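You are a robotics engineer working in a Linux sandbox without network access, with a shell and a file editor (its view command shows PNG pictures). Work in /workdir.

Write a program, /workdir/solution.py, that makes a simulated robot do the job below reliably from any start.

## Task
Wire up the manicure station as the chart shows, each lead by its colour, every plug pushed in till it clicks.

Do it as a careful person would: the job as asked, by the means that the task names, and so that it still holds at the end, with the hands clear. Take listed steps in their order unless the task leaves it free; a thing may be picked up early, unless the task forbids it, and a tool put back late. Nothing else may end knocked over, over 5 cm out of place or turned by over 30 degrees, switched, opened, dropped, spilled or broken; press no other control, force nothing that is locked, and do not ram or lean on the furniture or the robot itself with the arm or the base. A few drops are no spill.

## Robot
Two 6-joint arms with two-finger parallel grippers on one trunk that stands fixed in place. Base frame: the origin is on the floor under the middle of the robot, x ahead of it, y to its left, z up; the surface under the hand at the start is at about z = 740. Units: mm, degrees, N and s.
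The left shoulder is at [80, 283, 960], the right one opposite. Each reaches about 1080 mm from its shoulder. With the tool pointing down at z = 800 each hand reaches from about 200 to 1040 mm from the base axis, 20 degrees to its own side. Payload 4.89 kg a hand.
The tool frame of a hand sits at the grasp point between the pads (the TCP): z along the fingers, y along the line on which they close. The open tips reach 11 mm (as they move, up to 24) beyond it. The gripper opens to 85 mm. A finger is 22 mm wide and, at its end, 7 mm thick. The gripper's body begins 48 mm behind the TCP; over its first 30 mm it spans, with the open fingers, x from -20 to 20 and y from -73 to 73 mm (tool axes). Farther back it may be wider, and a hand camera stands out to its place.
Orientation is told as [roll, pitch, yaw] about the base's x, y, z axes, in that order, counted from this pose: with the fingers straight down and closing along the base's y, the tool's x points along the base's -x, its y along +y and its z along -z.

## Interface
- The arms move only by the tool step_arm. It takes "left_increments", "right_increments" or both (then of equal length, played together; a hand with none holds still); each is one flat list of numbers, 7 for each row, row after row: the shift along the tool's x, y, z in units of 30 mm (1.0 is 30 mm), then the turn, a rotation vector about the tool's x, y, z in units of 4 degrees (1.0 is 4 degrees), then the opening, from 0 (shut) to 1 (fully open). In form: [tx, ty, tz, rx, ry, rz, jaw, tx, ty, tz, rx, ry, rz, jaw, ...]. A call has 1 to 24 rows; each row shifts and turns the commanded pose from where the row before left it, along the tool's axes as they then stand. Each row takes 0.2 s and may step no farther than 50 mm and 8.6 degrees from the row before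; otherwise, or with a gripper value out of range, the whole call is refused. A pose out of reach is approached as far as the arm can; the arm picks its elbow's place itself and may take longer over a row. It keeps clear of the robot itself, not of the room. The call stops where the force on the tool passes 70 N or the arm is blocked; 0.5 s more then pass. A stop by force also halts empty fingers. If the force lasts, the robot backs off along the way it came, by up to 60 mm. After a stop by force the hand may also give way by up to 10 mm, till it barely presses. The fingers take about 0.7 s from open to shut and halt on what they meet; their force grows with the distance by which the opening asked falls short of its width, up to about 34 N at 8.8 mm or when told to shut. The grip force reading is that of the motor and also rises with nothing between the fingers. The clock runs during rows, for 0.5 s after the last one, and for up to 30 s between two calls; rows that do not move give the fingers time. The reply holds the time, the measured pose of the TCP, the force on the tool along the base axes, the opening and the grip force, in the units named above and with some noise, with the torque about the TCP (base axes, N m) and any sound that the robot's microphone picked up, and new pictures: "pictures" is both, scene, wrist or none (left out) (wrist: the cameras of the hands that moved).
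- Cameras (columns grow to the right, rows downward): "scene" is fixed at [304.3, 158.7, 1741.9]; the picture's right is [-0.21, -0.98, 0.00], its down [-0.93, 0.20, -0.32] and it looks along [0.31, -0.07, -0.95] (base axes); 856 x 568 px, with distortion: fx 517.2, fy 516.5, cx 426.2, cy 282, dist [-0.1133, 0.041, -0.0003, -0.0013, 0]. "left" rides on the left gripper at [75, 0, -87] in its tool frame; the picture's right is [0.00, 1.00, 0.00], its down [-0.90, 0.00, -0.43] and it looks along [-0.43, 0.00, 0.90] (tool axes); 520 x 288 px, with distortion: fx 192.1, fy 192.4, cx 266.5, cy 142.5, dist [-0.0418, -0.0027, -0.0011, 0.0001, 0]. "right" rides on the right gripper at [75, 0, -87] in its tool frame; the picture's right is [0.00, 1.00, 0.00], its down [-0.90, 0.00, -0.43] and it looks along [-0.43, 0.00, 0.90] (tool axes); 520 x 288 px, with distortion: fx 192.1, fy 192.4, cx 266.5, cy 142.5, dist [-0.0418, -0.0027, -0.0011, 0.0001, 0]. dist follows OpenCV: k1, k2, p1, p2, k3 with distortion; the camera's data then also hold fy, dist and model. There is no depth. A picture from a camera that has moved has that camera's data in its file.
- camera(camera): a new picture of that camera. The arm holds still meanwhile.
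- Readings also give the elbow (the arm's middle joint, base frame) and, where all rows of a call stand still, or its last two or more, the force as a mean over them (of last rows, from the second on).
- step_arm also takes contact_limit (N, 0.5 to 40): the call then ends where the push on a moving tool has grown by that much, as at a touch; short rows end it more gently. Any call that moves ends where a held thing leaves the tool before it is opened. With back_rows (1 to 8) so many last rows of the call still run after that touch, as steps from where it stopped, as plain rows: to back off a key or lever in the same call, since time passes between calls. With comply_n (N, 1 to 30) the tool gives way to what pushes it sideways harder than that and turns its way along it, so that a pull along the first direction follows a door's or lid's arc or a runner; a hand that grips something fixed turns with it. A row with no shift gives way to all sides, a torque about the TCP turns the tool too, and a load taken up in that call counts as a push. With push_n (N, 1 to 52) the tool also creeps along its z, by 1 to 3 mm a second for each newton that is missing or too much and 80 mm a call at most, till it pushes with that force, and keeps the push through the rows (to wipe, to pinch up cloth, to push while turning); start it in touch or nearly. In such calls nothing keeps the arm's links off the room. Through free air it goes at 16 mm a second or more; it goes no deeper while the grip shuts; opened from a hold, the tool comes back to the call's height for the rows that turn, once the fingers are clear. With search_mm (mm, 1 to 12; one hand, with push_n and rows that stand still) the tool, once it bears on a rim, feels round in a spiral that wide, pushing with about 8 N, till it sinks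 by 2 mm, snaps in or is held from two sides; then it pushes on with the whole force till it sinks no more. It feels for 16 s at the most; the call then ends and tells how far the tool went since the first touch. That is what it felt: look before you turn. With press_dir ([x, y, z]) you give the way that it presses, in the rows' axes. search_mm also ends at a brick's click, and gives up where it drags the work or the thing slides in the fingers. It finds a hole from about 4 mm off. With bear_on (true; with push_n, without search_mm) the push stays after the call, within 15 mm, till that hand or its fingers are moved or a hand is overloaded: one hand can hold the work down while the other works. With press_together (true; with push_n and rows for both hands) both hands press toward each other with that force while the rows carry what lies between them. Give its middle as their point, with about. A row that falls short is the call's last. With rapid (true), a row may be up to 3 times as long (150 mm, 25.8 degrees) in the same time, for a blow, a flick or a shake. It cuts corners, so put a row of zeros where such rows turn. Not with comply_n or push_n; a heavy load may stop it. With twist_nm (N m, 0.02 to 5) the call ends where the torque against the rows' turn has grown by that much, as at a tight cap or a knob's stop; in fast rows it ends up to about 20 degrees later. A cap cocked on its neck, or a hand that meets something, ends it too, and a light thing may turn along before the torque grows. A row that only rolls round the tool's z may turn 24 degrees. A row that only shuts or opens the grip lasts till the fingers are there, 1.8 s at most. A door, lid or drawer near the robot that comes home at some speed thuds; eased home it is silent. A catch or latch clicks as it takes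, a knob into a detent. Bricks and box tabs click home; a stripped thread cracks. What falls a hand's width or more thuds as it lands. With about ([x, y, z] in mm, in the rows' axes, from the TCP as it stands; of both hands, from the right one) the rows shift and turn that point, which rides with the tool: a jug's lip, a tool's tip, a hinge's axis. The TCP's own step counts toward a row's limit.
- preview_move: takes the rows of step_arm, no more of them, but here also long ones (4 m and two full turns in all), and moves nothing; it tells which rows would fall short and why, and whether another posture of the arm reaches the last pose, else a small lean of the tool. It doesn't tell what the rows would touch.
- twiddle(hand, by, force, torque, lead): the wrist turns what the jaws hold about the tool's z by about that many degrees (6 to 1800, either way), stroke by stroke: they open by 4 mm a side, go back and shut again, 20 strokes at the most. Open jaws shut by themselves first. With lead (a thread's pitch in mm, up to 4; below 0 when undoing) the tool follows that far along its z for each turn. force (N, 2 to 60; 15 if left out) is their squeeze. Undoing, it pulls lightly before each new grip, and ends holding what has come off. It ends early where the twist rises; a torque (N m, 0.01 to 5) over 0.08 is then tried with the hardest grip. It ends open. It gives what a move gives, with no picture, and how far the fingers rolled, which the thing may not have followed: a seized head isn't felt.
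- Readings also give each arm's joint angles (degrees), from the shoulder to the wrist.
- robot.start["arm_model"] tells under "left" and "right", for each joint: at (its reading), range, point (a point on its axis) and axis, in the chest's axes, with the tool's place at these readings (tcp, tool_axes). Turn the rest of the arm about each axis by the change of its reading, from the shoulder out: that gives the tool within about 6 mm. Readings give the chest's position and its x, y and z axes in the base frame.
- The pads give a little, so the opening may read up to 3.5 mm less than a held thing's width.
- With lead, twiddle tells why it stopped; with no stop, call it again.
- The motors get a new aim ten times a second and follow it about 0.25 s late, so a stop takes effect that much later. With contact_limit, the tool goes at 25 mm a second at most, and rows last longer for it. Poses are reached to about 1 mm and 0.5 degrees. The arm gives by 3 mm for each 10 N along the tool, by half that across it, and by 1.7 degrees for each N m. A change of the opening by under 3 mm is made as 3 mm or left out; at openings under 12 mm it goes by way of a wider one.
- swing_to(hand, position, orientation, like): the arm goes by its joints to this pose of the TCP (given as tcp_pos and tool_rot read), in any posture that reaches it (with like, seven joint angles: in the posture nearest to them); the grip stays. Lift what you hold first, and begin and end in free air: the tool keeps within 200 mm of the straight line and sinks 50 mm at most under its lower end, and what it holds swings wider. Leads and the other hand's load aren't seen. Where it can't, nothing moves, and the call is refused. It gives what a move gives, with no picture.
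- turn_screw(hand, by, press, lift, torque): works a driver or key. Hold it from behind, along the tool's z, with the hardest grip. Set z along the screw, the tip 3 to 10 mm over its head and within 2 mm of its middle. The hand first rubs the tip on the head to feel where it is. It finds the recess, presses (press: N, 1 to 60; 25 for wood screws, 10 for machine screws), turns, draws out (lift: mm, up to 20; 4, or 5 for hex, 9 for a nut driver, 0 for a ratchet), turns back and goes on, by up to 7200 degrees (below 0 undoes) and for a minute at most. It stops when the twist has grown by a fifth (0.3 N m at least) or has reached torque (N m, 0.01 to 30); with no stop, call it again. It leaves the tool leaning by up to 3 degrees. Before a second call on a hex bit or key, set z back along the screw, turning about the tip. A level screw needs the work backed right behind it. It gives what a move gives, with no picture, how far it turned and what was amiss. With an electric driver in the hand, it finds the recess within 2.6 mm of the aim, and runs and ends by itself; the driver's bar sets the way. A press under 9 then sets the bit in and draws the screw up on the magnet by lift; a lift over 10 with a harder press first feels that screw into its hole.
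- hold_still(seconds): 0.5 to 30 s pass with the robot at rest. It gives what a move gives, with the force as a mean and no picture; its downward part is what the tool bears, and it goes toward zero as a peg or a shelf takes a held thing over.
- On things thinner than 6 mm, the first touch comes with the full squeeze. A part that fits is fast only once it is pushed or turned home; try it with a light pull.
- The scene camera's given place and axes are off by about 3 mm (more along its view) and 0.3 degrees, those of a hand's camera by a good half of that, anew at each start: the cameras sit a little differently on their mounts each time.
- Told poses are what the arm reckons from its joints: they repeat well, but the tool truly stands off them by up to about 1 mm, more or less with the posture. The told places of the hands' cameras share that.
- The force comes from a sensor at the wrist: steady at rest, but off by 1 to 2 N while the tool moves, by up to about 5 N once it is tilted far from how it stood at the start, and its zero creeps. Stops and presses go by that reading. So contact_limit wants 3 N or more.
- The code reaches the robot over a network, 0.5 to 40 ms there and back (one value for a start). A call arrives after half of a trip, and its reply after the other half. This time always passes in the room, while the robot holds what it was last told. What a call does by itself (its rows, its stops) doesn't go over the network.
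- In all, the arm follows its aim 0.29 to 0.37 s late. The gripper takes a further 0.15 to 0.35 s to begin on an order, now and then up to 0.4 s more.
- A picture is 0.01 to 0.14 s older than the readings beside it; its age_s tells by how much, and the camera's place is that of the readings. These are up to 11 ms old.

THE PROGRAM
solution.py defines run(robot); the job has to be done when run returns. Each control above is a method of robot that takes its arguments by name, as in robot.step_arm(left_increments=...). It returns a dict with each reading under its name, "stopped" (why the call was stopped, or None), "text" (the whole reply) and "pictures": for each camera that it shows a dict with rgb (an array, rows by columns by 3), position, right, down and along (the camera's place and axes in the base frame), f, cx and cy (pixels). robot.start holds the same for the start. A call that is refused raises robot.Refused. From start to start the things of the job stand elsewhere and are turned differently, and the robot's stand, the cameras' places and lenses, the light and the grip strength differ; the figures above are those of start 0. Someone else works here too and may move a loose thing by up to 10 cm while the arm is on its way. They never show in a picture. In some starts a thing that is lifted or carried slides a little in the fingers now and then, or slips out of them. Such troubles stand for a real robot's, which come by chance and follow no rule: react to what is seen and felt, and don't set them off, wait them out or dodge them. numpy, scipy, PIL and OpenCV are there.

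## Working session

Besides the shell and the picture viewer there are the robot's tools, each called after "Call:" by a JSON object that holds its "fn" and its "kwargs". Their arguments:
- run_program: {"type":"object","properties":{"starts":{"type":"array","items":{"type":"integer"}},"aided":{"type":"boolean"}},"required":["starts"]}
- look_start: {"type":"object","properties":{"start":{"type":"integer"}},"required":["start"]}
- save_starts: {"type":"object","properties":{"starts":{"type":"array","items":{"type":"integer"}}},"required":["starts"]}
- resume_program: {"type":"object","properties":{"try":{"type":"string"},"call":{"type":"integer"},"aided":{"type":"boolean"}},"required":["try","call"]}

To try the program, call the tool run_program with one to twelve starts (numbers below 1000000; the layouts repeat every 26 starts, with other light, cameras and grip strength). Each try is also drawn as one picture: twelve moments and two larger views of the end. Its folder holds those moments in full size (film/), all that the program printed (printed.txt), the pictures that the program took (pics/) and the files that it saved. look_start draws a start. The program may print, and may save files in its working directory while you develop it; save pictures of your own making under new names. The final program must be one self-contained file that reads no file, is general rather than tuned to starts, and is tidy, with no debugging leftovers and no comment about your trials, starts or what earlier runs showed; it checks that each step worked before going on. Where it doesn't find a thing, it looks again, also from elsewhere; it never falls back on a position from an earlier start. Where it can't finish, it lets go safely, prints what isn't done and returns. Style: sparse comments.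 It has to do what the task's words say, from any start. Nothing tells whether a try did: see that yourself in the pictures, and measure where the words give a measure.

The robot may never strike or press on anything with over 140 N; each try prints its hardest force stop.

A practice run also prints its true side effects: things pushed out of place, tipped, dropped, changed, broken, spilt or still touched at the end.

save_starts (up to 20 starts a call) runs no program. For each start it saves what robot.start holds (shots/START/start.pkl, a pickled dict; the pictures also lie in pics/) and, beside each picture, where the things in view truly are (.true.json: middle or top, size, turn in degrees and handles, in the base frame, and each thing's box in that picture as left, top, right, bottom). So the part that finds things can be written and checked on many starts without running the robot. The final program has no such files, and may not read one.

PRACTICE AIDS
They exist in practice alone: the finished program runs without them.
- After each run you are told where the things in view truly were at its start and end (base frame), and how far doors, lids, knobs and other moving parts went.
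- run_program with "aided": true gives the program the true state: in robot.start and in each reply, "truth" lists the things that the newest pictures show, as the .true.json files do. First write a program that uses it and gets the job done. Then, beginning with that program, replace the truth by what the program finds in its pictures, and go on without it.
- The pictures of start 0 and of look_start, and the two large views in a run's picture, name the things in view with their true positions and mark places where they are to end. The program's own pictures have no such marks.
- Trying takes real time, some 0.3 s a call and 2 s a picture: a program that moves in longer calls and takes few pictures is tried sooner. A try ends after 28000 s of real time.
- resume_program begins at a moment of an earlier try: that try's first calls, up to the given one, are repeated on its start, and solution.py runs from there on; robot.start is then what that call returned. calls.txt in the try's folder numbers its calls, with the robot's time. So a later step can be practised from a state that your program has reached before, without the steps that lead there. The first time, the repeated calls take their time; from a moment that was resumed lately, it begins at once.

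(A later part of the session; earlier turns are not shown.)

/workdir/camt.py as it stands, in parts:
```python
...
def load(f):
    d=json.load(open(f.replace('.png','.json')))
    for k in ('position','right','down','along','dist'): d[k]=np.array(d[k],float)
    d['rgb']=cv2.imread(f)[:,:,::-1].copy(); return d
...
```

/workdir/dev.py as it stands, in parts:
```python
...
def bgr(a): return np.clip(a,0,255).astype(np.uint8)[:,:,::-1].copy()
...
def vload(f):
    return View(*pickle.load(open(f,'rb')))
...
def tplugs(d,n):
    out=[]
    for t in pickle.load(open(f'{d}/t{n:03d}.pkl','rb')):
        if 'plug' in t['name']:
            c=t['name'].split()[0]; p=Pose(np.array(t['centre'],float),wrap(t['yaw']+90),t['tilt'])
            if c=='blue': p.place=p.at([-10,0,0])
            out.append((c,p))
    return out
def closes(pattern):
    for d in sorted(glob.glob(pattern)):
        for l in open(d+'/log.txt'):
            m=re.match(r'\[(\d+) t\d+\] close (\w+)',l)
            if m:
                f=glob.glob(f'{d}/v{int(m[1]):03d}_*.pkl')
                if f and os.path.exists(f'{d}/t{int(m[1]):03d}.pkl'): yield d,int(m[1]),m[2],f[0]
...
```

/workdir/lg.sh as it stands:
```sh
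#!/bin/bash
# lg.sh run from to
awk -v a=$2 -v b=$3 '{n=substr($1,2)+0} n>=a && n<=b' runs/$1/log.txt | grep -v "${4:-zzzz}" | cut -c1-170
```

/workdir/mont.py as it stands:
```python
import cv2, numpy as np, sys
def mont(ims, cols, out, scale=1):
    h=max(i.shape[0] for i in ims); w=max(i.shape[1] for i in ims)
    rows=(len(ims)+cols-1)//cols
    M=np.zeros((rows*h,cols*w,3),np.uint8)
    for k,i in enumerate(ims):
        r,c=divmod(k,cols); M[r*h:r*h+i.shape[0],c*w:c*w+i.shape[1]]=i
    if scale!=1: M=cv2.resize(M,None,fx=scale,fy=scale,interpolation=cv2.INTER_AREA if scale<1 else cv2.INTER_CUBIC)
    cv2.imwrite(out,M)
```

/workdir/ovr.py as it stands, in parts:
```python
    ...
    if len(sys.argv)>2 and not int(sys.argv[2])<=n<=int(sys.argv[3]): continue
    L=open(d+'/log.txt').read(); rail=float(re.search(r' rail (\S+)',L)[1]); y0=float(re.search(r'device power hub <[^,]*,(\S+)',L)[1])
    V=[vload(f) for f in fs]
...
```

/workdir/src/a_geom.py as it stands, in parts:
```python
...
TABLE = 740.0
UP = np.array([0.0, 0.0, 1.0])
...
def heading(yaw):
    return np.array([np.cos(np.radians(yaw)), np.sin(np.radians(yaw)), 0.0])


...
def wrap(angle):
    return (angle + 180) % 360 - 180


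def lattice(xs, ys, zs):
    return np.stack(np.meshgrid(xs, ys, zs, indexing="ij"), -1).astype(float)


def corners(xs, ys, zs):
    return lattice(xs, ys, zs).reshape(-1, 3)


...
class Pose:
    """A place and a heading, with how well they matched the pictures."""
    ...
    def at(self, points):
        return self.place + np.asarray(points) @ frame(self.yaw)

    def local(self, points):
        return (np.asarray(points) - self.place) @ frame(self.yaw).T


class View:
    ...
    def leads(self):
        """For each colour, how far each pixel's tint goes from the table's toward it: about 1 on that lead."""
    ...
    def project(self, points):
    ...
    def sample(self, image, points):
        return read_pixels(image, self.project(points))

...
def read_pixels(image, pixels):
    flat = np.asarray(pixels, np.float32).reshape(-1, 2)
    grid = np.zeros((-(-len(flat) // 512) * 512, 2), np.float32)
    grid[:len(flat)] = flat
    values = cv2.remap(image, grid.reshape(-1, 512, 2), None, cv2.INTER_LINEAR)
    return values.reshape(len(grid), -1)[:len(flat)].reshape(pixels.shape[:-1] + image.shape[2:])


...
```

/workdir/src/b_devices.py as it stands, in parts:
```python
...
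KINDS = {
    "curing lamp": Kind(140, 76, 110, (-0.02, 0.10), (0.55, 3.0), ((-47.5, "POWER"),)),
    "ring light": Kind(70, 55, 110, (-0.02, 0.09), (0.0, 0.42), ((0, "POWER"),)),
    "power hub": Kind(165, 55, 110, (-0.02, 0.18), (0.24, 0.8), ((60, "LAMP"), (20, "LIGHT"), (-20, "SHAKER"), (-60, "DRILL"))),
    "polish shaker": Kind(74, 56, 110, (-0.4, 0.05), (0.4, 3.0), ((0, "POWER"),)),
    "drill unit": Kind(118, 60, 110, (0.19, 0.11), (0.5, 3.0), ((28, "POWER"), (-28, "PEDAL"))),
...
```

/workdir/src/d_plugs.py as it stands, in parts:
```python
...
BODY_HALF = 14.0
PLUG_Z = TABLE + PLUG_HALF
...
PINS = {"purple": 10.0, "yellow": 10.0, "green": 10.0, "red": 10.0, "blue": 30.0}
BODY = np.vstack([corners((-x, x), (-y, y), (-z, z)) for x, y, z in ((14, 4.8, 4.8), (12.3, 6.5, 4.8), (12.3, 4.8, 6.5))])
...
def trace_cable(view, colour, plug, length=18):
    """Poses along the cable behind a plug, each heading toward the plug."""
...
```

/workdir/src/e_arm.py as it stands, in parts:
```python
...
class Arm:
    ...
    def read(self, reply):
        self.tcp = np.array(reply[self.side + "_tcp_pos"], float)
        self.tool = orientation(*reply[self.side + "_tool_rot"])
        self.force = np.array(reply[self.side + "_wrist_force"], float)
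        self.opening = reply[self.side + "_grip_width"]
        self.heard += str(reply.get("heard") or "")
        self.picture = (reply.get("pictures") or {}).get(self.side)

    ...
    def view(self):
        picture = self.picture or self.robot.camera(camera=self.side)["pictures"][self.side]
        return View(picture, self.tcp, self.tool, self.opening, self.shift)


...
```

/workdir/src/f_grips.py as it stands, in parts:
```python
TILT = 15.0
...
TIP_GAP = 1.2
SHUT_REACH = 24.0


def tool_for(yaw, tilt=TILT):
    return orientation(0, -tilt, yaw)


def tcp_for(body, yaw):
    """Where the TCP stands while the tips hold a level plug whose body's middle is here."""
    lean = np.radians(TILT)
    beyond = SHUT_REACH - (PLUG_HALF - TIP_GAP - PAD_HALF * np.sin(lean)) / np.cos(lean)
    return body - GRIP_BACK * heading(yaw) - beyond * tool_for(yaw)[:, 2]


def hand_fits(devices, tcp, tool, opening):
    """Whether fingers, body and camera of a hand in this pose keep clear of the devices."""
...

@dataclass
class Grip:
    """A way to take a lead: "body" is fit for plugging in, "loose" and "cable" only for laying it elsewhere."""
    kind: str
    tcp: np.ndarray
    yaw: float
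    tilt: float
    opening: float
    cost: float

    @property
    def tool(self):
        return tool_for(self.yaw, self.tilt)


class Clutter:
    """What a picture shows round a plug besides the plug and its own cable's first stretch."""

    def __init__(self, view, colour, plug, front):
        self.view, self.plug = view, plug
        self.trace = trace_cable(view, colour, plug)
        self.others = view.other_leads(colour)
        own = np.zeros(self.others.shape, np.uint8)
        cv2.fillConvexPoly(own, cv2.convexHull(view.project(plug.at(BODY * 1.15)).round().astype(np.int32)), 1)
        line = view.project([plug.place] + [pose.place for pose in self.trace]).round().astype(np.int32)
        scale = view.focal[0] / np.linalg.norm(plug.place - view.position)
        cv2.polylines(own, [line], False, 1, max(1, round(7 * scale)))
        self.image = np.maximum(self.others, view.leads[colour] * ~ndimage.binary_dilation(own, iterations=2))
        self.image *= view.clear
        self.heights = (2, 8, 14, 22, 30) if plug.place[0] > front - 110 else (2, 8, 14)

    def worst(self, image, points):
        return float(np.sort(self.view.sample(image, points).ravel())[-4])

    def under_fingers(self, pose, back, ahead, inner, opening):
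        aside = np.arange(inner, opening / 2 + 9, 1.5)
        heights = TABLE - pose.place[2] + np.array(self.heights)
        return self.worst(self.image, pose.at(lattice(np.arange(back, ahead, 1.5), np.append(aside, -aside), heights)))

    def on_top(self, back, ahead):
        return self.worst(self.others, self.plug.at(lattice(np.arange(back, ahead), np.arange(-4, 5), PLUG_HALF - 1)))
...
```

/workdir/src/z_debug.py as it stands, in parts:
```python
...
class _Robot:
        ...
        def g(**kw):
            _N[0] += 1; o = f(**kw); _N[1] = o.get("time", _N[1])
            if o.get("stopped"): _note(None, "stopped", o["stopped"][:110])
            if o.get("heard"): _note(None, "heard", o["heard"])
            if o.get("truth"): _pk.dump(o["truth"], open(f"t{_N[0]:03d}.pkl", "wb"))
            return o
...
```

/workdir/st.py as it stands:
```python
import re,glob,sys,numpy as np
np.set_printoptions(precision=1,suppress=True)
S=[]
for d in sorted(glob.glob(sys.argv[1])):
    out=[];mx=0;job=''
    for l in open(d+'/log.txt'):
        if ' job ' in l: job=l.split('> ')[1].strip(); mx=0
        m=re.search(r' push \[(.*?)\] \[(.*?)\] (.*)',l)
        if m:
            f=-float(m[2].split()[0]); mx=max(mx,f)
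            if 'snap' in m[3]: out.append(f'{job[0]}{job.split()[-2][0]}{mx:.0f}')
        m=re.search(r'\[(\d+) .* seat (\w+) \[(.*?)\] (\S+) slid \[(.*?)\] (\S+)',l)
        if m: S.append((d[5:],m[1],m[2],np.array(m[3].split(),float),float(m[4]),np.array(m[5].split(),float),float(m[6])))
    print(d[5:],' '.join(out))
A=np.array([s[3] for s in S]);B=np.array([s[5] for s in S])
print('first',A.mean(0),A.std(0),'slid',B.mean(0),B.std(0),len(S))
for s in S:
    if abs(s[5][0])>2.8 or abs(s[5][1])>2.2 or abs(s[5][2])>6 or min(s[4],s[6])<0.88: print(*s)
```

View /workdir/v/a.png

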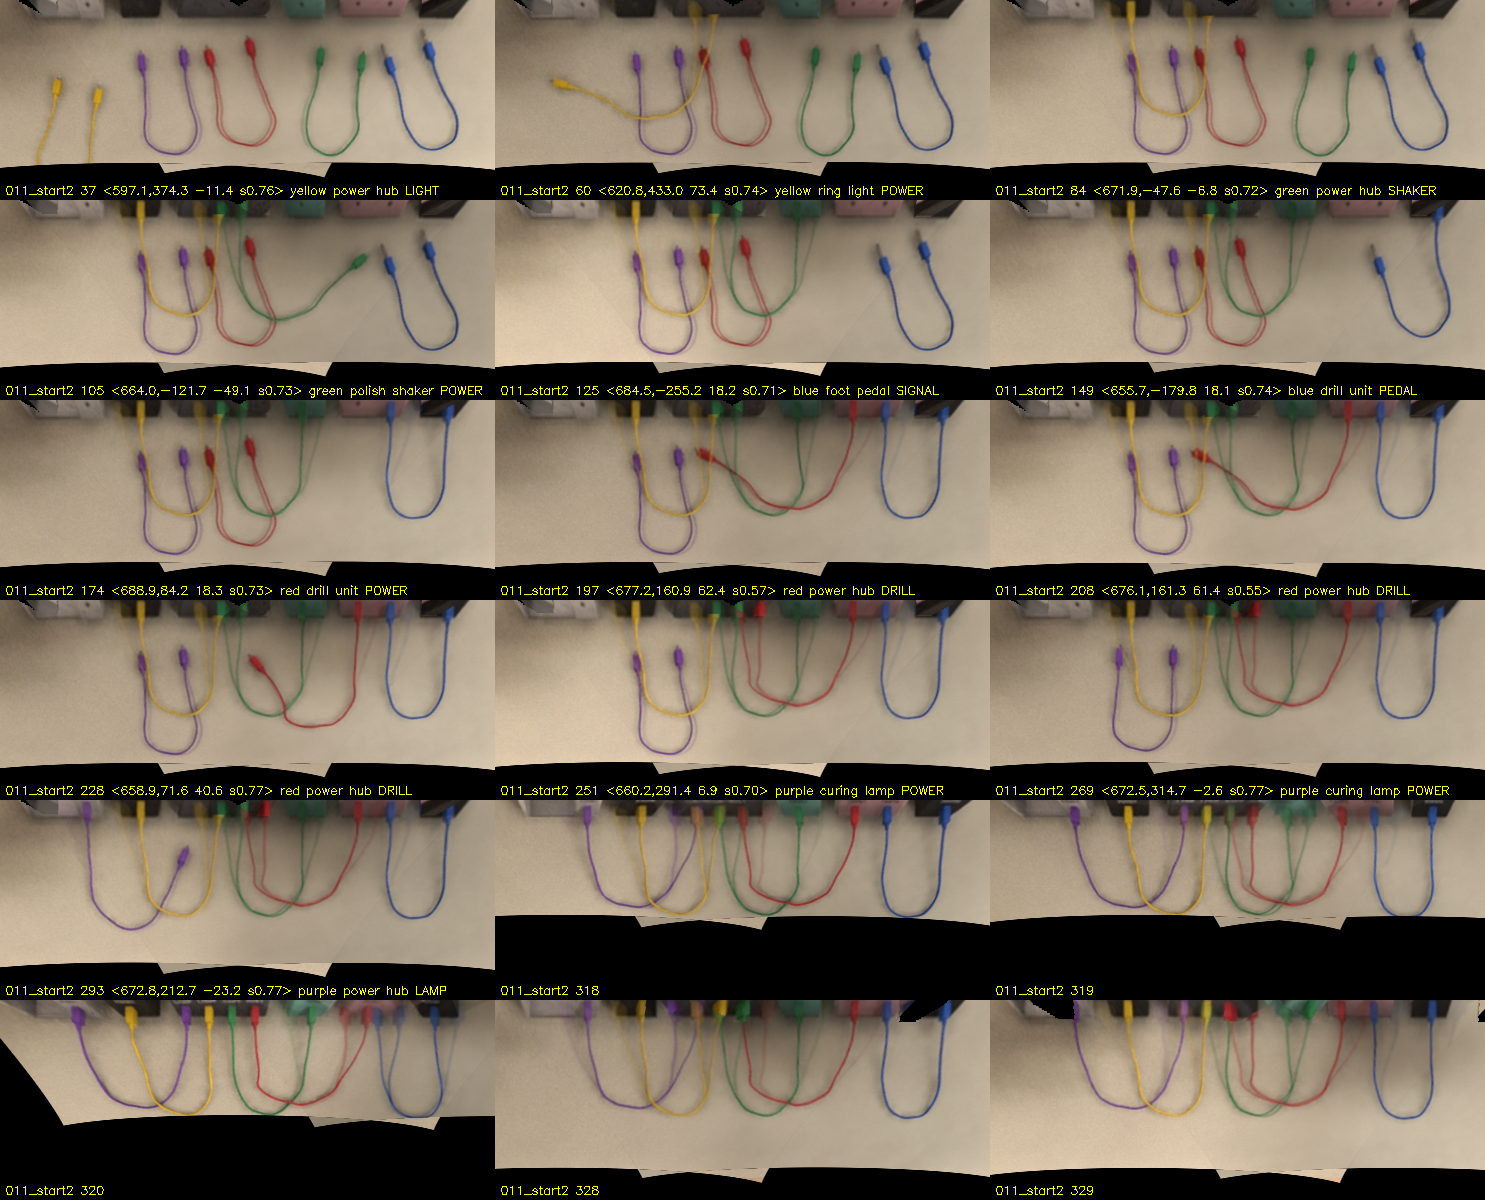

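```bash
cd /workdir && python st.py 'runs/011*' | head -40; grep -n "job.*green power hub" runs/011_start12/log.txt runs/011_start9/log.txt
```

```text
011_start0 yh16 yl9 bp14 bu11 gh9 gs11 ph22
011_start1 gh12 gs8 yh12 yl11 bu8 bp19 ru10 rh15 ph12
011_start10 bp19 bu15 gs17 gh20 yh14 yl12 pl13 ph16 ru9
011_start11 pl18 ph9 yh9 yl19 bp23 bu8 gh13 gs20 ru18
011_start12 ru10 rh15 pl9 ph18 yh12 yl8 bp19 bu17 gh40 gs17
011_start2 yh20 yl16 gh13 gs14 bp22 bu14 ru20 rh8 pl18 ph23
011_start4 pl8 ph15 bp22 bu16 gh16 gs10 yh14 yl9 ru12 rh17
011_start5 pl20 ph18 yh13 yl16 gh9 gs22 bp12 bu16 ru13 rh11
011_start6 yh14 yl13 bu13 bp10 ru19 rh10 gh16 gs15 ph11 pl21
011_start7 bp15 bu8 pl16 ph15 ru16 rh10 gh18 gs9 yh11 yl11
011_start8 bp8 bu22 yh24 yl20 ru20 rh11 gh14 gs14 ph18 pl18
011_start9 bp14 bu19 ru10 rh14 yh19 yl9 pl8 ph12 gh39 gs11
first [ 1.7 -2.1 -0.5] [1.6 1.4 2.8] slid [ 1.  -0.  -0.4] [1.5 1.4 3.3] 117
011_start0 79 yellow [ 1.1 -1.9 -2.7] 0.98 [ 3.4 -0.8  4.8] 0.97
011_start1 82 green [ 3.8 -4.3  0.3] 0.95 [ 2.9  1.  -0.5] 0.93
011_start1 104 yellow [ 2.9 -3.3  7.5] 0.97 [ 0.8  0.3 -7.8] 0.97
011_start1 129 yellow [-0.2 -0.2 -3.5] 0.98 [ 4.2 -3.2  5.1] 0.97
011_start10 146 green [ 1.6 -1.2 -1.3] 0.95 [ 2.9 -1.6  2.3] 0.97
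011_start10 191 yellow [-0.5  0.1 -1.9] 0.98 [ 4.3 -3.2  4.7] 0.96
011_start10 212 purple [-0.9 -0.1 -3. ] 0.99 [ 3.7 -2.5  2.3] 0.96
011_start11 209 blue [-2.4  0.6 -5.4] 0.98 [ 3.1 -1.2  0.3] 0.96
011_start11 235 blue [-1.8  0.6 -5.5] 0.98 [ 3.6 -1.8 -3.6] 0.95
011_start12 149 yellow [-0.7  1.2 -2.9] 0.97 [ 4.3 -4.3  2.7] 0.97
011_start12 188 yellow [-2.   0.8 -2.9] 0.99 [ 3.3 -3.2  1.6] 0.97
011_start2 74 yellow [-0.1 -1.  -3.7] 0.98 [ 3.4 -2.3  5.6] 0.97
011_start2 185 red [ 1.3 -2.7  3.1] 0.98 [-1.1  1.5 -6.5] 0.96
011_start4 223 yellow [-2.   2.  -4.1] 0.96 [ 4.5 -4.2  4.5] 0.96
011_start4 300 red [ 2.6 -2.9 -2.4] 0.98 [-1.8  2.3  4.2] 0.96
011_start5 150 yellow [-1.4  0.3 -5.3] 0.98 [ 4.1 -3.   8.3] 0.97
011_start5 219 blue [ 1.4 -2.3  3.6] 0.91 [ 3.4 -0.5 -3.7] 0.94
011_start5 294 red [ 1.4 -2.5  0.5] 0.77 [ 1.6 -0.4 -0.9] 0.82
011_start6 74 yellow [-0.9  0.2 -2.1] 0.99 [ 3.6 -2.6  4.2] 0.98
011_start6 97 blue [ 3.  -3.2  0.9] 0.9 [ 0.1  0.5 -7.5] 0.89
011_start6 123 blue [ 5.4 -5.4  1.2] 0.92 [-2.4  4.  -3.6] 0.94
011_start7 81 blue [ 3.6 -2.9  1.2] 0.96 [ 0.8 -0.  -7.1] 0.91
011_start7 115 purple [ 4.1 -3.5  3.1] 0.97 [-0.8  0.9 -6.1] 0.97
011_start7 160 red [-0.3 -0.5 -1. ] 0.95 [ 3.2 -1.9 -1.5] 0.93
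011_start7 227 green [ 3.3 -3.5 -4.1] 0.91 [0.9 0.6 6.1] 0.93
011_start8 87 blue [-0.8  0.1 -2.1] 0.97 [ 3.8 -2.8 -2.2] 0.96
011_start9 62 blue [ 0.8 -1.1 -0.8] 0.96 [ 3.2 -1.6 -2.9] 0.94
runs/011_start12/log.txt:151:[250 t381] job <674.7,-28.8 7.7 s0.80> green power hub SHAKER
runs/011_start12/log.txt:159:[266 t406] job <694.2,28.2 21.4 s0.78> green power hub SHAKER
runs/011_start12/log.txt:168:[284 t437] job <680.8,60.4 14.7 s0.81> green power hub SHAKER
runs/011_start12/log.txt:183:[316 t484] job <759.9,64.7 21.5 s0.75> green power hub SHAKER
runs/011_start9/log.txt:143:[223 t336] job <672.1,-211.4 12.5 s0.79> green power hub SHAKER
```

```bash
cd /workdir && ./lg.sh 011_start12 284 345 "loose"; ./lg.sh 011_start9 223 250 "loose"
```

```text
[284 t437] job <680.8,60.4 14.7 s0.81> green power hub SHAKER
[287 t443] inspect power hub <798.4,92.9 -2.4 s0.87>
[292 t449] pushed power hub [801.6  86.6 789.7] [-28.7   2.    7.3]
[295 t452] inspect power hub <802.8,88.4 0.3 s0.87>
[296 t454] close green <690.2,50.5 10.4 s0.94>
[299 t459] down body [ 0.  -0.5 -0.3] [ 1.5 -0.3  0.9]
[300 t460] shut 12.9
[303 t465] seat green [-0.3  1.1  2.3] 0.98 slid [ 0.  -0.1  1. ] 0.98 12.9
[306 t468] push [-8.7 -0.1 -0.5] [-9.7  1.3  2.5] 
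[307 t470] push [-8.5  0.  -0.1] [-27.1   3.4   3. ] 
[308 t471] push [-8.4  0.1  0. ] [-35.4   2.2   4.2] 
[309 t472] push [-7.1 -0.1 -0.7] [-39.    2.2   2.3] 
[315 t481] SETBACK the green plug missed the power hub's socket
[316 t484] job <759.9,64.7 21.5 s0.75> green power hub SHAKER
[318 t490] inspect power hub <802.9,88.3 0.4 s0.85>
[319 t492] close green <757.9,66.6 16.7 s0.97>
[323 t497] down body [ 0.5 -0.5 -0.1] [1.4 0.1 0.7]
[324 t498] shut 12.9
[327 t503] seat green [-0.2  0.5 -7.1] 0.98 slid [ 2.2 -1.8 -0.8] 0.98 12.9
[330 t506] push [-7.6 -0.1  1.2] [-7.1  2.3  3.8] 
[331 t508] push [-6.5  0.2  1.5] [-23.9   4.4   3.6] 
[332 t509] push [-6.2  0.2  1.6] [-29.2   2.8   4.4] 
[333 t510] push [-5.7 -0.1  1.6] [-34.3   3.8   3.9] 
[334 t511] push [-4.8  0.1  1.6] [-39.7   3.    2.1] 
[336 t513] stopped stopped in row 3 (left hand): the force on the tool changed by as much as was asked; the commanded pose now li
[342 t521] inspect power hub <802.8,88.5 0.0 s0.87>
[343 t522] inspect power hub <802.9,88.5 -0.1 s0.87>
[343 t522] gap green power hub SHAKER 5.8 0.96
[223 t336] job <672.1,-211.4 12.5 s0.79> green power hub SHAKER
[225 t340] inspect power hub <750.8,-19.7 -0.1 s0.81>
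[226 t342] close green <672.7,-210.7 13.5 s0.98>
[229 t347] down body [ 0.1 -0.2  0.7] [-0.2  0.2  1.3]
[230 t348] shut 12.8
[233 t353] seat green [ 3.6 -3.3 -0.5] 0.93 slid [-0.1  1.7 -3.8] 0.96 12.8
[237 t358] push [-7.4  0.6  1. ] [-4.3  0.6  2.8] 
[238 t359] push [-5.1  0.8  1.1] [-17.9  -1.4   2.9] 
[239 t360] push [-4.7  0.7  1. ] [-23.7  -1.    3.7] 
[240 t361] push [-2.8  0.7  0.7] [-25.7  -1.    3.2] 
[241 t362] push [-2.7  0.6  0.7] [-31.3  -0.2   3.2] 
[242 t363] push [-2.3  0.7  0.7] [-39.3  -1.7   2.5] 
[244 t365] stopped stopped in row 3 (right hand): the force on the tool changed by as much as was asked; the commanded pose now l
[250 t372] inspect power hub <751.0,-19.2 -0.2 s0.81>
```

```bash
cd /workdir && cat > t7.py <<'E'
from dev import *
import sys
for d in sorted(glob.glob(sys.argv[1])):
    L=open(d+'/log.txt').read().split('\n'); job=None
    for i,l in enumerate(L):
        m=re.match(r'\[(\d+) t\d+\] job <.*> (\w+) (.*) (\w+)$',l)
        if m: job=m.groups()[1:]
        m=re.match(r'\[(\d+) t\d+\] seat (\w+)',l)
        if m:
            n=int(m[1]); T=pickle.load(open(f'{d}/t{n:03d}.pkl','rb')); v=vload(glob.glob(f'{d}/v{n:03d}_*')[0])
            dev=[t for t in T if job[1].split()[-1] in t['name'] or job[1].split()[0] in t['name']]
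            if not dev: continue
            dev=dev[0]; P=[p for c,p in tplugs(d,n) if c==job[0]]; p=min(P,key=lambda p:np.linalg.norm(p.place-v.tcp))
            yaw=wrap(dev['yaw']+90); off=[o for o,lab in KINDS[job[1]].sockets if lab==job[2]][0]
            S=Pose(Pose(np.array([*dev['centre'][:2],770.]),yaw).at([0,off,0]),yaw)
            f=[float(re.search(r'\] \[(.*?)\]',x)[1].split()[0]) for x in L[i+1:i+12] if ' push ' in x]
            print(d[5:],n,job[0],job[2],S.local(p.place)[1:],'yaw',round(wrap(p.yaw-yaw),1),'tilt',p.score,'F',-min(f or [0]),'devyaw',round(yaw,1))
E
python t7.py 'runs/011_start9'; python t7.py 'runs/011_start12'; python - <<'E'
import pickle
for t in pickle.load(open('/workdir/runs/011_start12/t303.pkl','rb')): print(t)
E
```

```text
011_start9 38 blue SIGNAL [-1.  0.] yaw 0.0 tilt 90 F 14.5 devyaw 0.0
011_start9 62 blue PEDAL [-1.  0.] yaw 0.0 tilt 90 F 19.2 devyaw 0.0
011_start9 86 red POWER [1. 0.] yaw 1.0 tilt 90 F 9.7 devyaw 0.0
011_start9 107 red DRILL [-1.  0.] yaw 0.0 tilt 90 F 14.3 devyaw 0.0
011_start9 129 yellow LIGHT [-1.  0.] yaw 0.0 tilt 90 F 19.3 devyaw 0.0
011_start9 150 yellow POWER [-2. -1.] yaw 0.0 tilt 90 F 9.3 devyaw 0.0
011_start9 172 purple POWER [-0.5 -1. ] yaw 0.0 tilt 90 F 7.6 devyaw 0.0
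011_start9 195 purple LAMP [-1. -1.] yaw 0.0 tilt 90 F 12.3 devyaw 0.0
011_start9 233 green SHAKER [-0.  2.] yaw 0.0 tilt 84 F 39.3 devyaw 0.0
011_start9 318 green POWER [-1.  0.] yaw -180.0 tilt 90 F 10.7 devyaw 0.0
011_start12 59 red POWER [1. 0.] yaw 0.0 tilt 90 F 10.1 devyaw 0.0
011_start12 82 red DRILL [-1.  0.] yaw 1.0 tilt 90 F 15.0 devyaw 0.0
011_start12 105 purple POWER [1.2 1. ] yaw 0.0 tilt 88 F 9.1 devyaw 1.0
011_start12 125 purple LAMP [-2.  0.] yaw 1.0 tilt 90 F 18.4 devyaw 0.0
011_start12 149 yellow LIGHT [-1.  0.] yaw 1.0 tilt 90 F 12.0 devyaw 0.0
011_start12 188 yellow POWER [-1.  1.] yaw 1.0 tilt 90 F 8.3 devyaw 0.0
011_start12 209 blue SIGNAL [1. 0.] yaw 0.0 tilt 90 F 19.4 devyaw 0.0
011_start12 237 blue PEDAL [1. 1.] yaw 0.0 tilt 90 F 16.7 devyaw 0.0
011_start12 303 green SHAKER [-0.  4.] yaw 1.0 tilt 92 F 39.0 devyaw 0.0
011_start12 327 green SHAKER [-1.  3.] yaw 1.0 tilt 81 F 39.7 devyaw 0.0
011_start12 393 green POWER [-0.7  0. ] yaw 1.0 tilt 93 F 17.1 devyaw -1.0
{'name': 'purple lead', 'centre': [682.0, 248.0, 754.0], 'corners': [[765.0, 149.0, 770.0], [764.0, 345.0, 771.0], [648.0, 308.0, 747.0], [648.0, 193.0, 746.0]], 'top_z': 771.0}
{'name': 'purple plug', 'centre': [785.0, 345.0, 770.0], 'size': [13.0, 13.0, 48.0], 'yaw': -89.0, 'tilt': 89, 'foot_top_z': [763.0, 777.0]}
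{'name': 'purple plug', 'centre': [787.0, 149.0, 770.0], 'size': [13.0, 13.0, 48.0], 'yaw': -91.0, 'tilt': 91, 'foot_top_z': [763.0, 777.0]}
{'name': 'yellow lead', 'centre': [678.0, 177.0, 754.0], 'corners': [[765.0, 109.0, 769.0], [765.0, 244.0, 770.0], [635.0, 226.0, 747.0], [629.0, 135.0, 744.0]], 'top_z': 770.0}
{'name': 'yellow plug', 'centre': [786.0, 245.0, 770.0], 'size': [13.0, 13.0, 48.0], 'yaw': -89.0, 'tilt': 90, 'foot_top_z': [763.0, 777.0]}
{'name': 'yellow plug', 'centre': [787.0, 109.0, 770.0], 'size': [13.0, 13.0, 48.0], 'yaw': -90.0, 'tilt': 91, 'foot_top_z': [763.0, 777.0]}
{'name': 'green lead', 'centre': [619.0, -1.0, 747.0], 'corners': [[732.0, 68.0, 773.0], [584.0, 41.0, 742.0], [560.0, -39.0, 742.0], [667.0, -98.0, 746.0]], 'top_z': 773.0}
{'name': 'green plug', 'centre': [754.0, 68.0, 774.0], 'size': [13.0, 13.0, 48.0], 'yaw': -89.0, 'tilt': 92, 'foot_top_z': [766.0, 781.0]}
{'name': 'green plug', 'centre': [686.0, -107.0, 746.0], 'size': [13.0, 13.0, 48.0], 'yaw': -113.0, 'tilt': 90, 'foot_top_z': [740.0, 753.0]}
{'name': 'red lead', 'centre': [692.0, -36.0, 756.0], 'corners': [[762.0, -165.0, 770.0], [764.0, 30.0, 769.0], [655.0, 52.0, 751.0], [742.0, -154.0, 767.0]], 'top_z': 770.0}
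{'name': 'red plug', 'centre': [786.0, 29.0, 769.0], 'size': [13.0, 13.0, 48.0], 'yaw': -93.0, 'tilt': 92, 'foot_top_z': [762.0, 777.0]}
{'name': 'red plug', 'centre': [784.0, -168.0, 770.0], 'size': [13.0, 13.0, 48.0], 'yaw': -98.0, 'tilt': 90, 'foot_top_z': [763.0, 777.0]}
{'name': 'blue lead', 'centre': [673.0, -279.0, 754.0], 'corners': [[765.0, -331.0, 770.0], [757.0, -223.0, 770.0], [619.0, -244.0, 744.0], [619.0, -317.0, 743.0]], 'top_z': 770.0}
{'name': 'blue plug', 'centre': [789.0, -226.0, 770.0], 'size': [13.0, 13.0, 68.0], 'yaw': -95.0, 'tilt': 90, 'foot_top_z': [763.0, 777.0]}
{'name': 'blue plug', 'centre': [797.0, -332.0, 770.0], 'size': [13.0, 13.0, 68.0], 'yaw': -90.0, 'tilt': 90, 'foot_top_z': [763.0, 777.0]}
{'name': 'power hub', 'centre': [856.0, 88.0, 769.0], 'size': [170.0, 110.0, 58.0], 'yaw': -90.0, 'tilt': 0, 'foot_top_z': [740.0, 798.0]}
```

```bash
cd /workdir && ./lg.sh 011_start12 343 375 "loose"; ./lg.sh 011_start9 250 300 "loose"; ./lg.sh 011_start2 30 150 "loose\|inspect\|down\|shut\|close\|grips"
```

```text
[343 t522] inspect power hub <802.9,88.5 -0.1 s0.87>
[343 t522] gap green power hub SHAKER 5.8 0.96
[348 t532] push [-6.3 -0.6 -1.3] [-12.7   1.1  -1. ] 
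[349 t534] push [-5.3 -0.2 -1.7] [-17.8   0.8  -1.2] 
[350 t534] push [-4.3 -0.2 -2.9] [-21.3   1.2  -2. ] 
[351 t536] heard snap
[351 t536] push [-0.8 -0.1 -2. ] [-18.7   0.7  -1.3] snap
[356 t544] job <686.8,-106.5 -27.1 s0.82> green polish shaker POWER
[358 t548] inspect polish shaker <800.3,-87.5 -2.5 s0.94>
[363 t555] pushed polish shaker [801.2 -92.7 765.3] [-24.8  -5.2   4. ]
[366 t558] inspect polish shaker <801.1,-90.7 0.3 s0.92>
[367 t560] close green <686.5,-106.9 -28.6 s0.99>
[367 t560] relay [ 699.3 -154.9  746.5] 0.0
[372 t566] shut 13.3
[250 t372] inspect power hub <751.0,-19.2 -0.2 s0.81>
[251 t374] inspect power hub <751.0,-19.6 0.4 s0.83>
[251 t374] gap green power hub SHAKER 2.6 0.95
[256 t383] push [-1.9  0.4 -0.3] [-7.  -0.1 -0.2] 
[257 t384] heard snap
[257 t384] push [ 0.   0.2 -0.4] [-8.3  0.6 -0.7] snap
[262 t391] job <691.7,-280.6 -32.7 s0.73> green polish shaker POWER
[264 t395] inspect polish shaker <749.8,-165.4 0.2 s0.92>
[265 t397] close green <693.3,-280.8 -33.7 s0.93>
[265 t397] relay [ 671.8 -212.8  746.5] 0.0
[270 t402] stopped stopped in row 3 (right hand): the force on the tool changed by as much as was asked; the commanded pose now l
[273 t405] SETBACK something lies under the fingers
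[274 t408] job <690.3,-281.2 -35.3 s0.74> green polish shaker POWER
[276 t412] inspect polish shaker <749.2,-165.2 -0.2 s0.92>
[277 t414] close green <692.4,-281.3 -36.4 s0.97>
[282 t420] stopped stopped in row 3 (right hand): the force on the tool changed by as much as was asked; the commanded pose now l
[282 t420] down body [ 0.3 -0.4 17.5] [ 0.8 -0.6  4.5]
[285 t424] SETBACK something lies under the fingers
[286 t427] job <690.0,-281.7 -37.8 s0.76> green polish shaker POWER
[289 t432] inspect polish shaker <749.3,-165.4 0.2 s0.92>
[290 t434] close green <691.5,-282.8 -38.5 s0.96>
[290 t434] relay [ 671.8 -214.8  746.5] 0.0
[296 t441] shut 13.1
[32 t54] pushed foot pedal [ 751.2 -275.9  765.6] [-28.8  -8.3   4.9]
[37 t60] job <597.1,374.3 -11.4 s0.76> yellow power hub LIGHT
[49 t82] seat yellow [ 2.8 -3.6  0.3] 0.96 slid [-0.8  0.9 -1.3] 0.98 12.9
[52 t86] push [-9.   0.2  0.4] [-9.5  2.6  2.5] 
[53 t87] push [-5.8  0.3  0.6] [-18.    1.3   2.7] 
[54 t88] push [-3.1 -0.1  0.7] [-17.5   0.    2.1] 
[55 t89] heard snap
[55 t89] push [-1.4 -0.1  0.7] [-20.    1.6   0.7] snap
[60 t97] job <620.8,433.0 73.4 s0.74> yellow ring light POWER
[74 t120] seat yellow [-0.1 -1.  -3.7] 0.98 slid [ 3.4 -2.3  5.6] 0.97 13.2
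[77 t124] push [-8.5  0.3  0.3] [-7.3  0.4  2.1] 
[78 t125] push [-4.7  0.3  0.4] [-16.2   0.9   2.9] 
[79 t126] heard snap
[79 t126] push [-1.9  0.4  0.3] [-13.6   1.6   2.3] snap
[84 t134] job <671.9,-47.6 -6.8 s0.72> green power hub SHAKER
[95 t154] seat green [ 2.9 -3.3 -1.8] 0.97 slid [-1.  0.  3.] 0.98 12.9
[98 t157] push [-7.9  0.1 -0.3] [-6.6  1.9 -0.4] 
[99 t159] push [-4.1  0.3 -0.1] [-11.8   1.7   1.1] 
[100 t160] heard snap
[100 t160] push [-1.7  0.1 -0.1] [-13.2   2.    0.2] snap
[105 t168] job <664.0,-121.7 -49.1 s0.73> green polish shaker POWER
[115 t185] seat green [ 0.7 -1.9 -2.5] 0.95 slid [0.6 1.4 1.4] 0.96 13.2
[118 t189] push [-8.   0.1 -0.1] [-6.9 -1.2  1.3] 
[119 t190] push [-4.8 -0.7  0.3] [-13.6  -2.2   3. ] 
[120 t191] heard snap
[120 t191] push [-1.8 -1.3  0.3] [-13.7  -3.3   1.3] snap
[125 t198] job <684.5,-255.2 18.2 s0.71> blue foot pedal SIGNAL
[135 t213] seat blue [ 1.8 -2.3 -2.9] 0.93 slid [-0.  -0.1  1.3] 0.97 12.9
[138 t217] push [-26.    0.4  -0.5] [-0.3 -0.1  0.6] 
[139 t218] push [-19.2   0.1  -0.2] [-7.9 -0.5  2.8] 
[140 t219] push [-12.   -0.3   0. ] [-13.8  -2.    3.4] 
[141 t220] push [-10.7  -1.    0.3] [-21.6  -4.5   4.9] 
[142 t221] push [-5.4 -2.2  0.3] [-18.4  -3.7   1.4] 
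[143 t222] push [-3.3 -2.7  0.4] [-19.6  -3.4   2.3] 
[144 t224] heard snap
[144 t224] push [-1.5 -2.9  0.2] [-21.   -2.9   2.4] snap
[149 t230] job <655.7,-179.8 18.1 s0.74> blue drill unit PEDAL
```

```bash
cd /workdir && cp -r src src_run011 && python - <<'E'
s=open('src/f_grips.py').read()
head=s[:s.index('@dataclass\nclass Grip')]
head=head.replace('SHUT_REACH = 24.0\n','SHUT_REACH = 24.0\nCABLE_LENGTH = 380.0\n')
new='''@dataclass
class Grip:
    tcp: np.ndarray
    yaw: float
    tilt: float
    opening: float

    @property
    def tool(self):
        return tool_for(self.yaw, self.tilt)

    def fits(self, devices):
        return all(hand_fits(devices, self.tcp + UP * height, self.tool, self.opening) for height in (0, 30, 60))


def upright_grip(place, yaw):
    return Grip(np.array([*place[:2], TABLE + SHUT_REACH + 0.6]), yaw, 0, 15)


class Clutter:
    """How far the other cables keep from each spot round a plug. Those that hang on a device are "fixed"."""
    SPAN = np.arange(-260, 261, 2.0)

    def __init__(self, view, colour, plug, seated, front, steps):
        self.plug, self.front = plug, front
        self.trace = trace_cable(view, colour, plug, steps)
        own = np.zeros(view.grey.shape, np.uint8)
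        cv2.fillConvexPoly(own, cv2.convexHull(view.project(plug.at(BODY * 1.15)).round().astype(np.int32)), 1)
        line = view.project([plug.place] + [pose.place for pose in self.trace]).round().astype(np.int32)
        scale = view.focal[0] / np.linalg.norm(plug.place - view.position)
        cv2.polylines(own, [line], False, 1, max(1, round(7 * scale)))
        plane = lattice(plug.place[0] + self.SPAN, plug.place[1] + self.SPAN, TABLE)[:, :, 0]
        taken = np.zeros((2, *plane.shape[:2]), bool)
        for other, image in view.leads.items():
            fixed = other in seated
            parts, _ = ndimage.label((image * view.clear > 0.33) & ~((other == colour) & ndimage.binary_dilation(own, iterations=2)))
            image = ((np.bincount(parts.ravel()) > 8)[parts] & (parts > 0)).astype(np.float32)
            top = np.interp(front - plane[..., 0], (80, 170), (31, 15)) if fixed else 7
            for height in range(2, 31 if fixed else 7, 2):
                taken[:1 + fixed] |= (view.sample(image, plane + UP * height) > 0.4) & (height < top)
        taken[:, 0, 0] = True
        self.distances = [(2 * ndimage.distance_transform_edt(~cells)).astype(np.float32) for cells in taken]

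    def room(self, points, fixed=False):
        cells = (np.asarray(points)[..., :2] - self.plug.place[:2] - self.SPAN[0]) / 2
        return read_pixels(self.distances[fixed], cells[..., ::-1])


def plan_grip(clutter, pin, devices):
    """A grip on the plug's body that touches and lifts no other cable, if there is one."""
    plug = clutter.plug
    along = plug.at(corners(np.arange(-45, BODY_HALF + pin + 2, 2), 0, 0))
    if clutter.room(along, fixed=True).min() < 5 or clutter.room(along[14:]).min() < 2:
        return None
    for opening in (30, 21):
        grip = Grip(tcp_for(plug.place, plug.yaw), plug.yaw, TILT, opening)
        under = plug.at(corners(np.arange(-17, 11, 2), np.linspace(-1, 1, 21) * (opening / 2 + 7), 0))
        if clutter.room(under).min() > 1.5 and clutter.room(under, fixed=True).min() > 3 and grip.fits(devices):
            return grip
    return None


def landing_cost(clutter, pin, body, axis):
    """How awkward it would be to take a plug whose body lies here and points along this axis."""
    def want(room, offsets, fixed=False):
        return np.maximum(room - np.min([clutter.room(body + offset * axis, fixed) for offset in offsets], 0), 0)

    turned = np.degrees(np.arccos(np.clip(axis[:, 0], -1, 1)))
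    before = clutter.front - body[:, 0]
    return (5 * want(34, (-14, -2, 10)) + 3 * want(14, (BODY_HALF + pin,)) + 3 * want(16, (-30, -42, -54), fixed=True)
            + 0.3 * turned + 2 * np.maximum(turned - 70, 0)
            + 4 * np.maximum(40 + pin + 0.6 * turned - before, 0) + 4 * np.maximum(before - 255, 0))


def plan_draw(clutter, pin, devices, anchor, shunned):
    """Where to take the cable and where to let it go, so that its plug trails to a bare place."""
    ways = np.array([heading(yaw) for yaw in range(0, 360, 12)])
    plans = []
    for i, pose in enumerate(clutter.trace[:26]):
        length = BODY_HALF + 16 + 6 * i
        grip = upright_grip(pose.place, pose.yaw if abs(pose.yaw) < 95 else wrap(pose.yaw + 180))
        under = pose.at(corners(np.arange(-12, 13, 3), np.arange(-15, 16, 3), 0))
        margin = clutter.room(under, fixed=True).min()
        if i < 1 or pose.score < 0.3 or margin < 3 or pose.place[0] < clutter.front - 295 or not grip.fits(devices):
            continue
        effort = 0.25 * length + 3 * max(10 - margin, 0) + 70 * (clutter.room(under).min() < 1.5)
        effort += 40 * sum(np.linalg.norm(place - grip.tcp) < 15 for place in shunned)
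        body, free = np.tile(clutter.plug.place * [1, 1, 0], (len(ways), 1)), np.ones(len(ways), bool)
        for pull in range(6, 200, 6):
            hand = pose.place * [1, 1, 0] + pull * ways
            distance = np.linalg.norm(body - hand, axis=1, keepdims=True) + 1e-6
            axis = (body - hand) / distance
            body = hand + axis * np.minimum(distance, 0.97 * length)
            free &= (clutter.room(hand, fixed=True) > 18) & (distance[:, 0] > 0.7 * length)
            free &= (hand[:, 0] > clutter.front - 300) & (hand[:, 0] < clutter.front - 60)
            if anchor is not None:
                free &= np.linalg.norm((hand - anchor)[:, :2], axis=1) < CABLE_LENGTH + 20 - length
            costs = effort + 0.15 * pull + landing_cost(clutter, pin, body, axis)
            costs += 3 * np.maximum(25 - np.linalg.norm((body - clutter.plug.place)[:, :2], axis=1), 0)
            for k in np.flatnonzero(free):
                turn = wrap(np.degrees(np.arctan2(axis[k, 1], axis[k, 0])) - pose.yaw)
                plans.append((costs[k], grip, hand[k], np.clip(grip.yaw + turn, -95, 95)))
    for _, grip, place, yaw in sorted(plans, key=lambda plan: plan[0]):
        if upright_grip(place, yaw).fits(devices):
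            return grip, upright_grip(place, yaw)
    return None
'''
open('src/f_grips.py','w').write(head+new)
E
cat > t8.py <<'E'
from dev import *
import sys,time
# body-grip verdicts on logged close views
def state(d,n):
    L=open(d+'/log.txt').read(); rail=float(re.search(r' rail (\S+)',L)[1]); seated=set(); job=None
    for l in L.split('\n'):
        m=re.match(r'\[(\d+) t\d+\] (.*)',l)
        if not m or int(m[1])>n: continue
        if m[2].startswith('job'): job=m[2].split('> ')[1].split()[0]
        if m[2].startswith('heard snap'): seated.add(job)
    return rail,seated
if __name__=='__main__':
  ims=[];cnt=Counter()
  for d,n,c,f in closes('runs/011*'):
    L=open(d+'/log.txt').read(); m=re.search(rf'\[{n} t\d+\] close \w+ <(\S+),(\S+) (\S+) s(\S+)>',L)
    if not m: continue
    v=vload(f); p=Pose(np.array([float(m[1]),float(m[2]),PLUG_Z]),float(m[3])); rail,seated=state(d,n)
    t=time.time(); cl=Clutter(v,c,p,seated,rail,12); g=plan_grip(cl,PINS[c],{}); t=time.time()-t
    cnt[g.opening if g else 0]+=1
    if (g is None and sys.argv[1]=='no') or (g and g.opening==21 and sys.argv[1]=='21'):
        pl=p.at(lattice(np.arange(60,-80,-.8),np.arange(60,-60,-.8),-4)[:,:,0]); im=bgr(v.sample(v.rgb,pl))
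        r=cl.room(pl); rf=cl.room(pl,True); im[(r>1)&(r<2.2)]=(255,255,255); im[(rf>1)&(rf<2.2)]=(0,0,0)
        cv2.putText(im,f'{d[14:]} {n}',(2,12),0,.4,(0,0,0)); ims.append(im)
  print(cnt,t); mont(ims[:60],10,'v/a.png',1)
E
python t8.py no
```

```text
Counter({30: 105, 0: 58, 21: 3}) 0.23676204681396484
```

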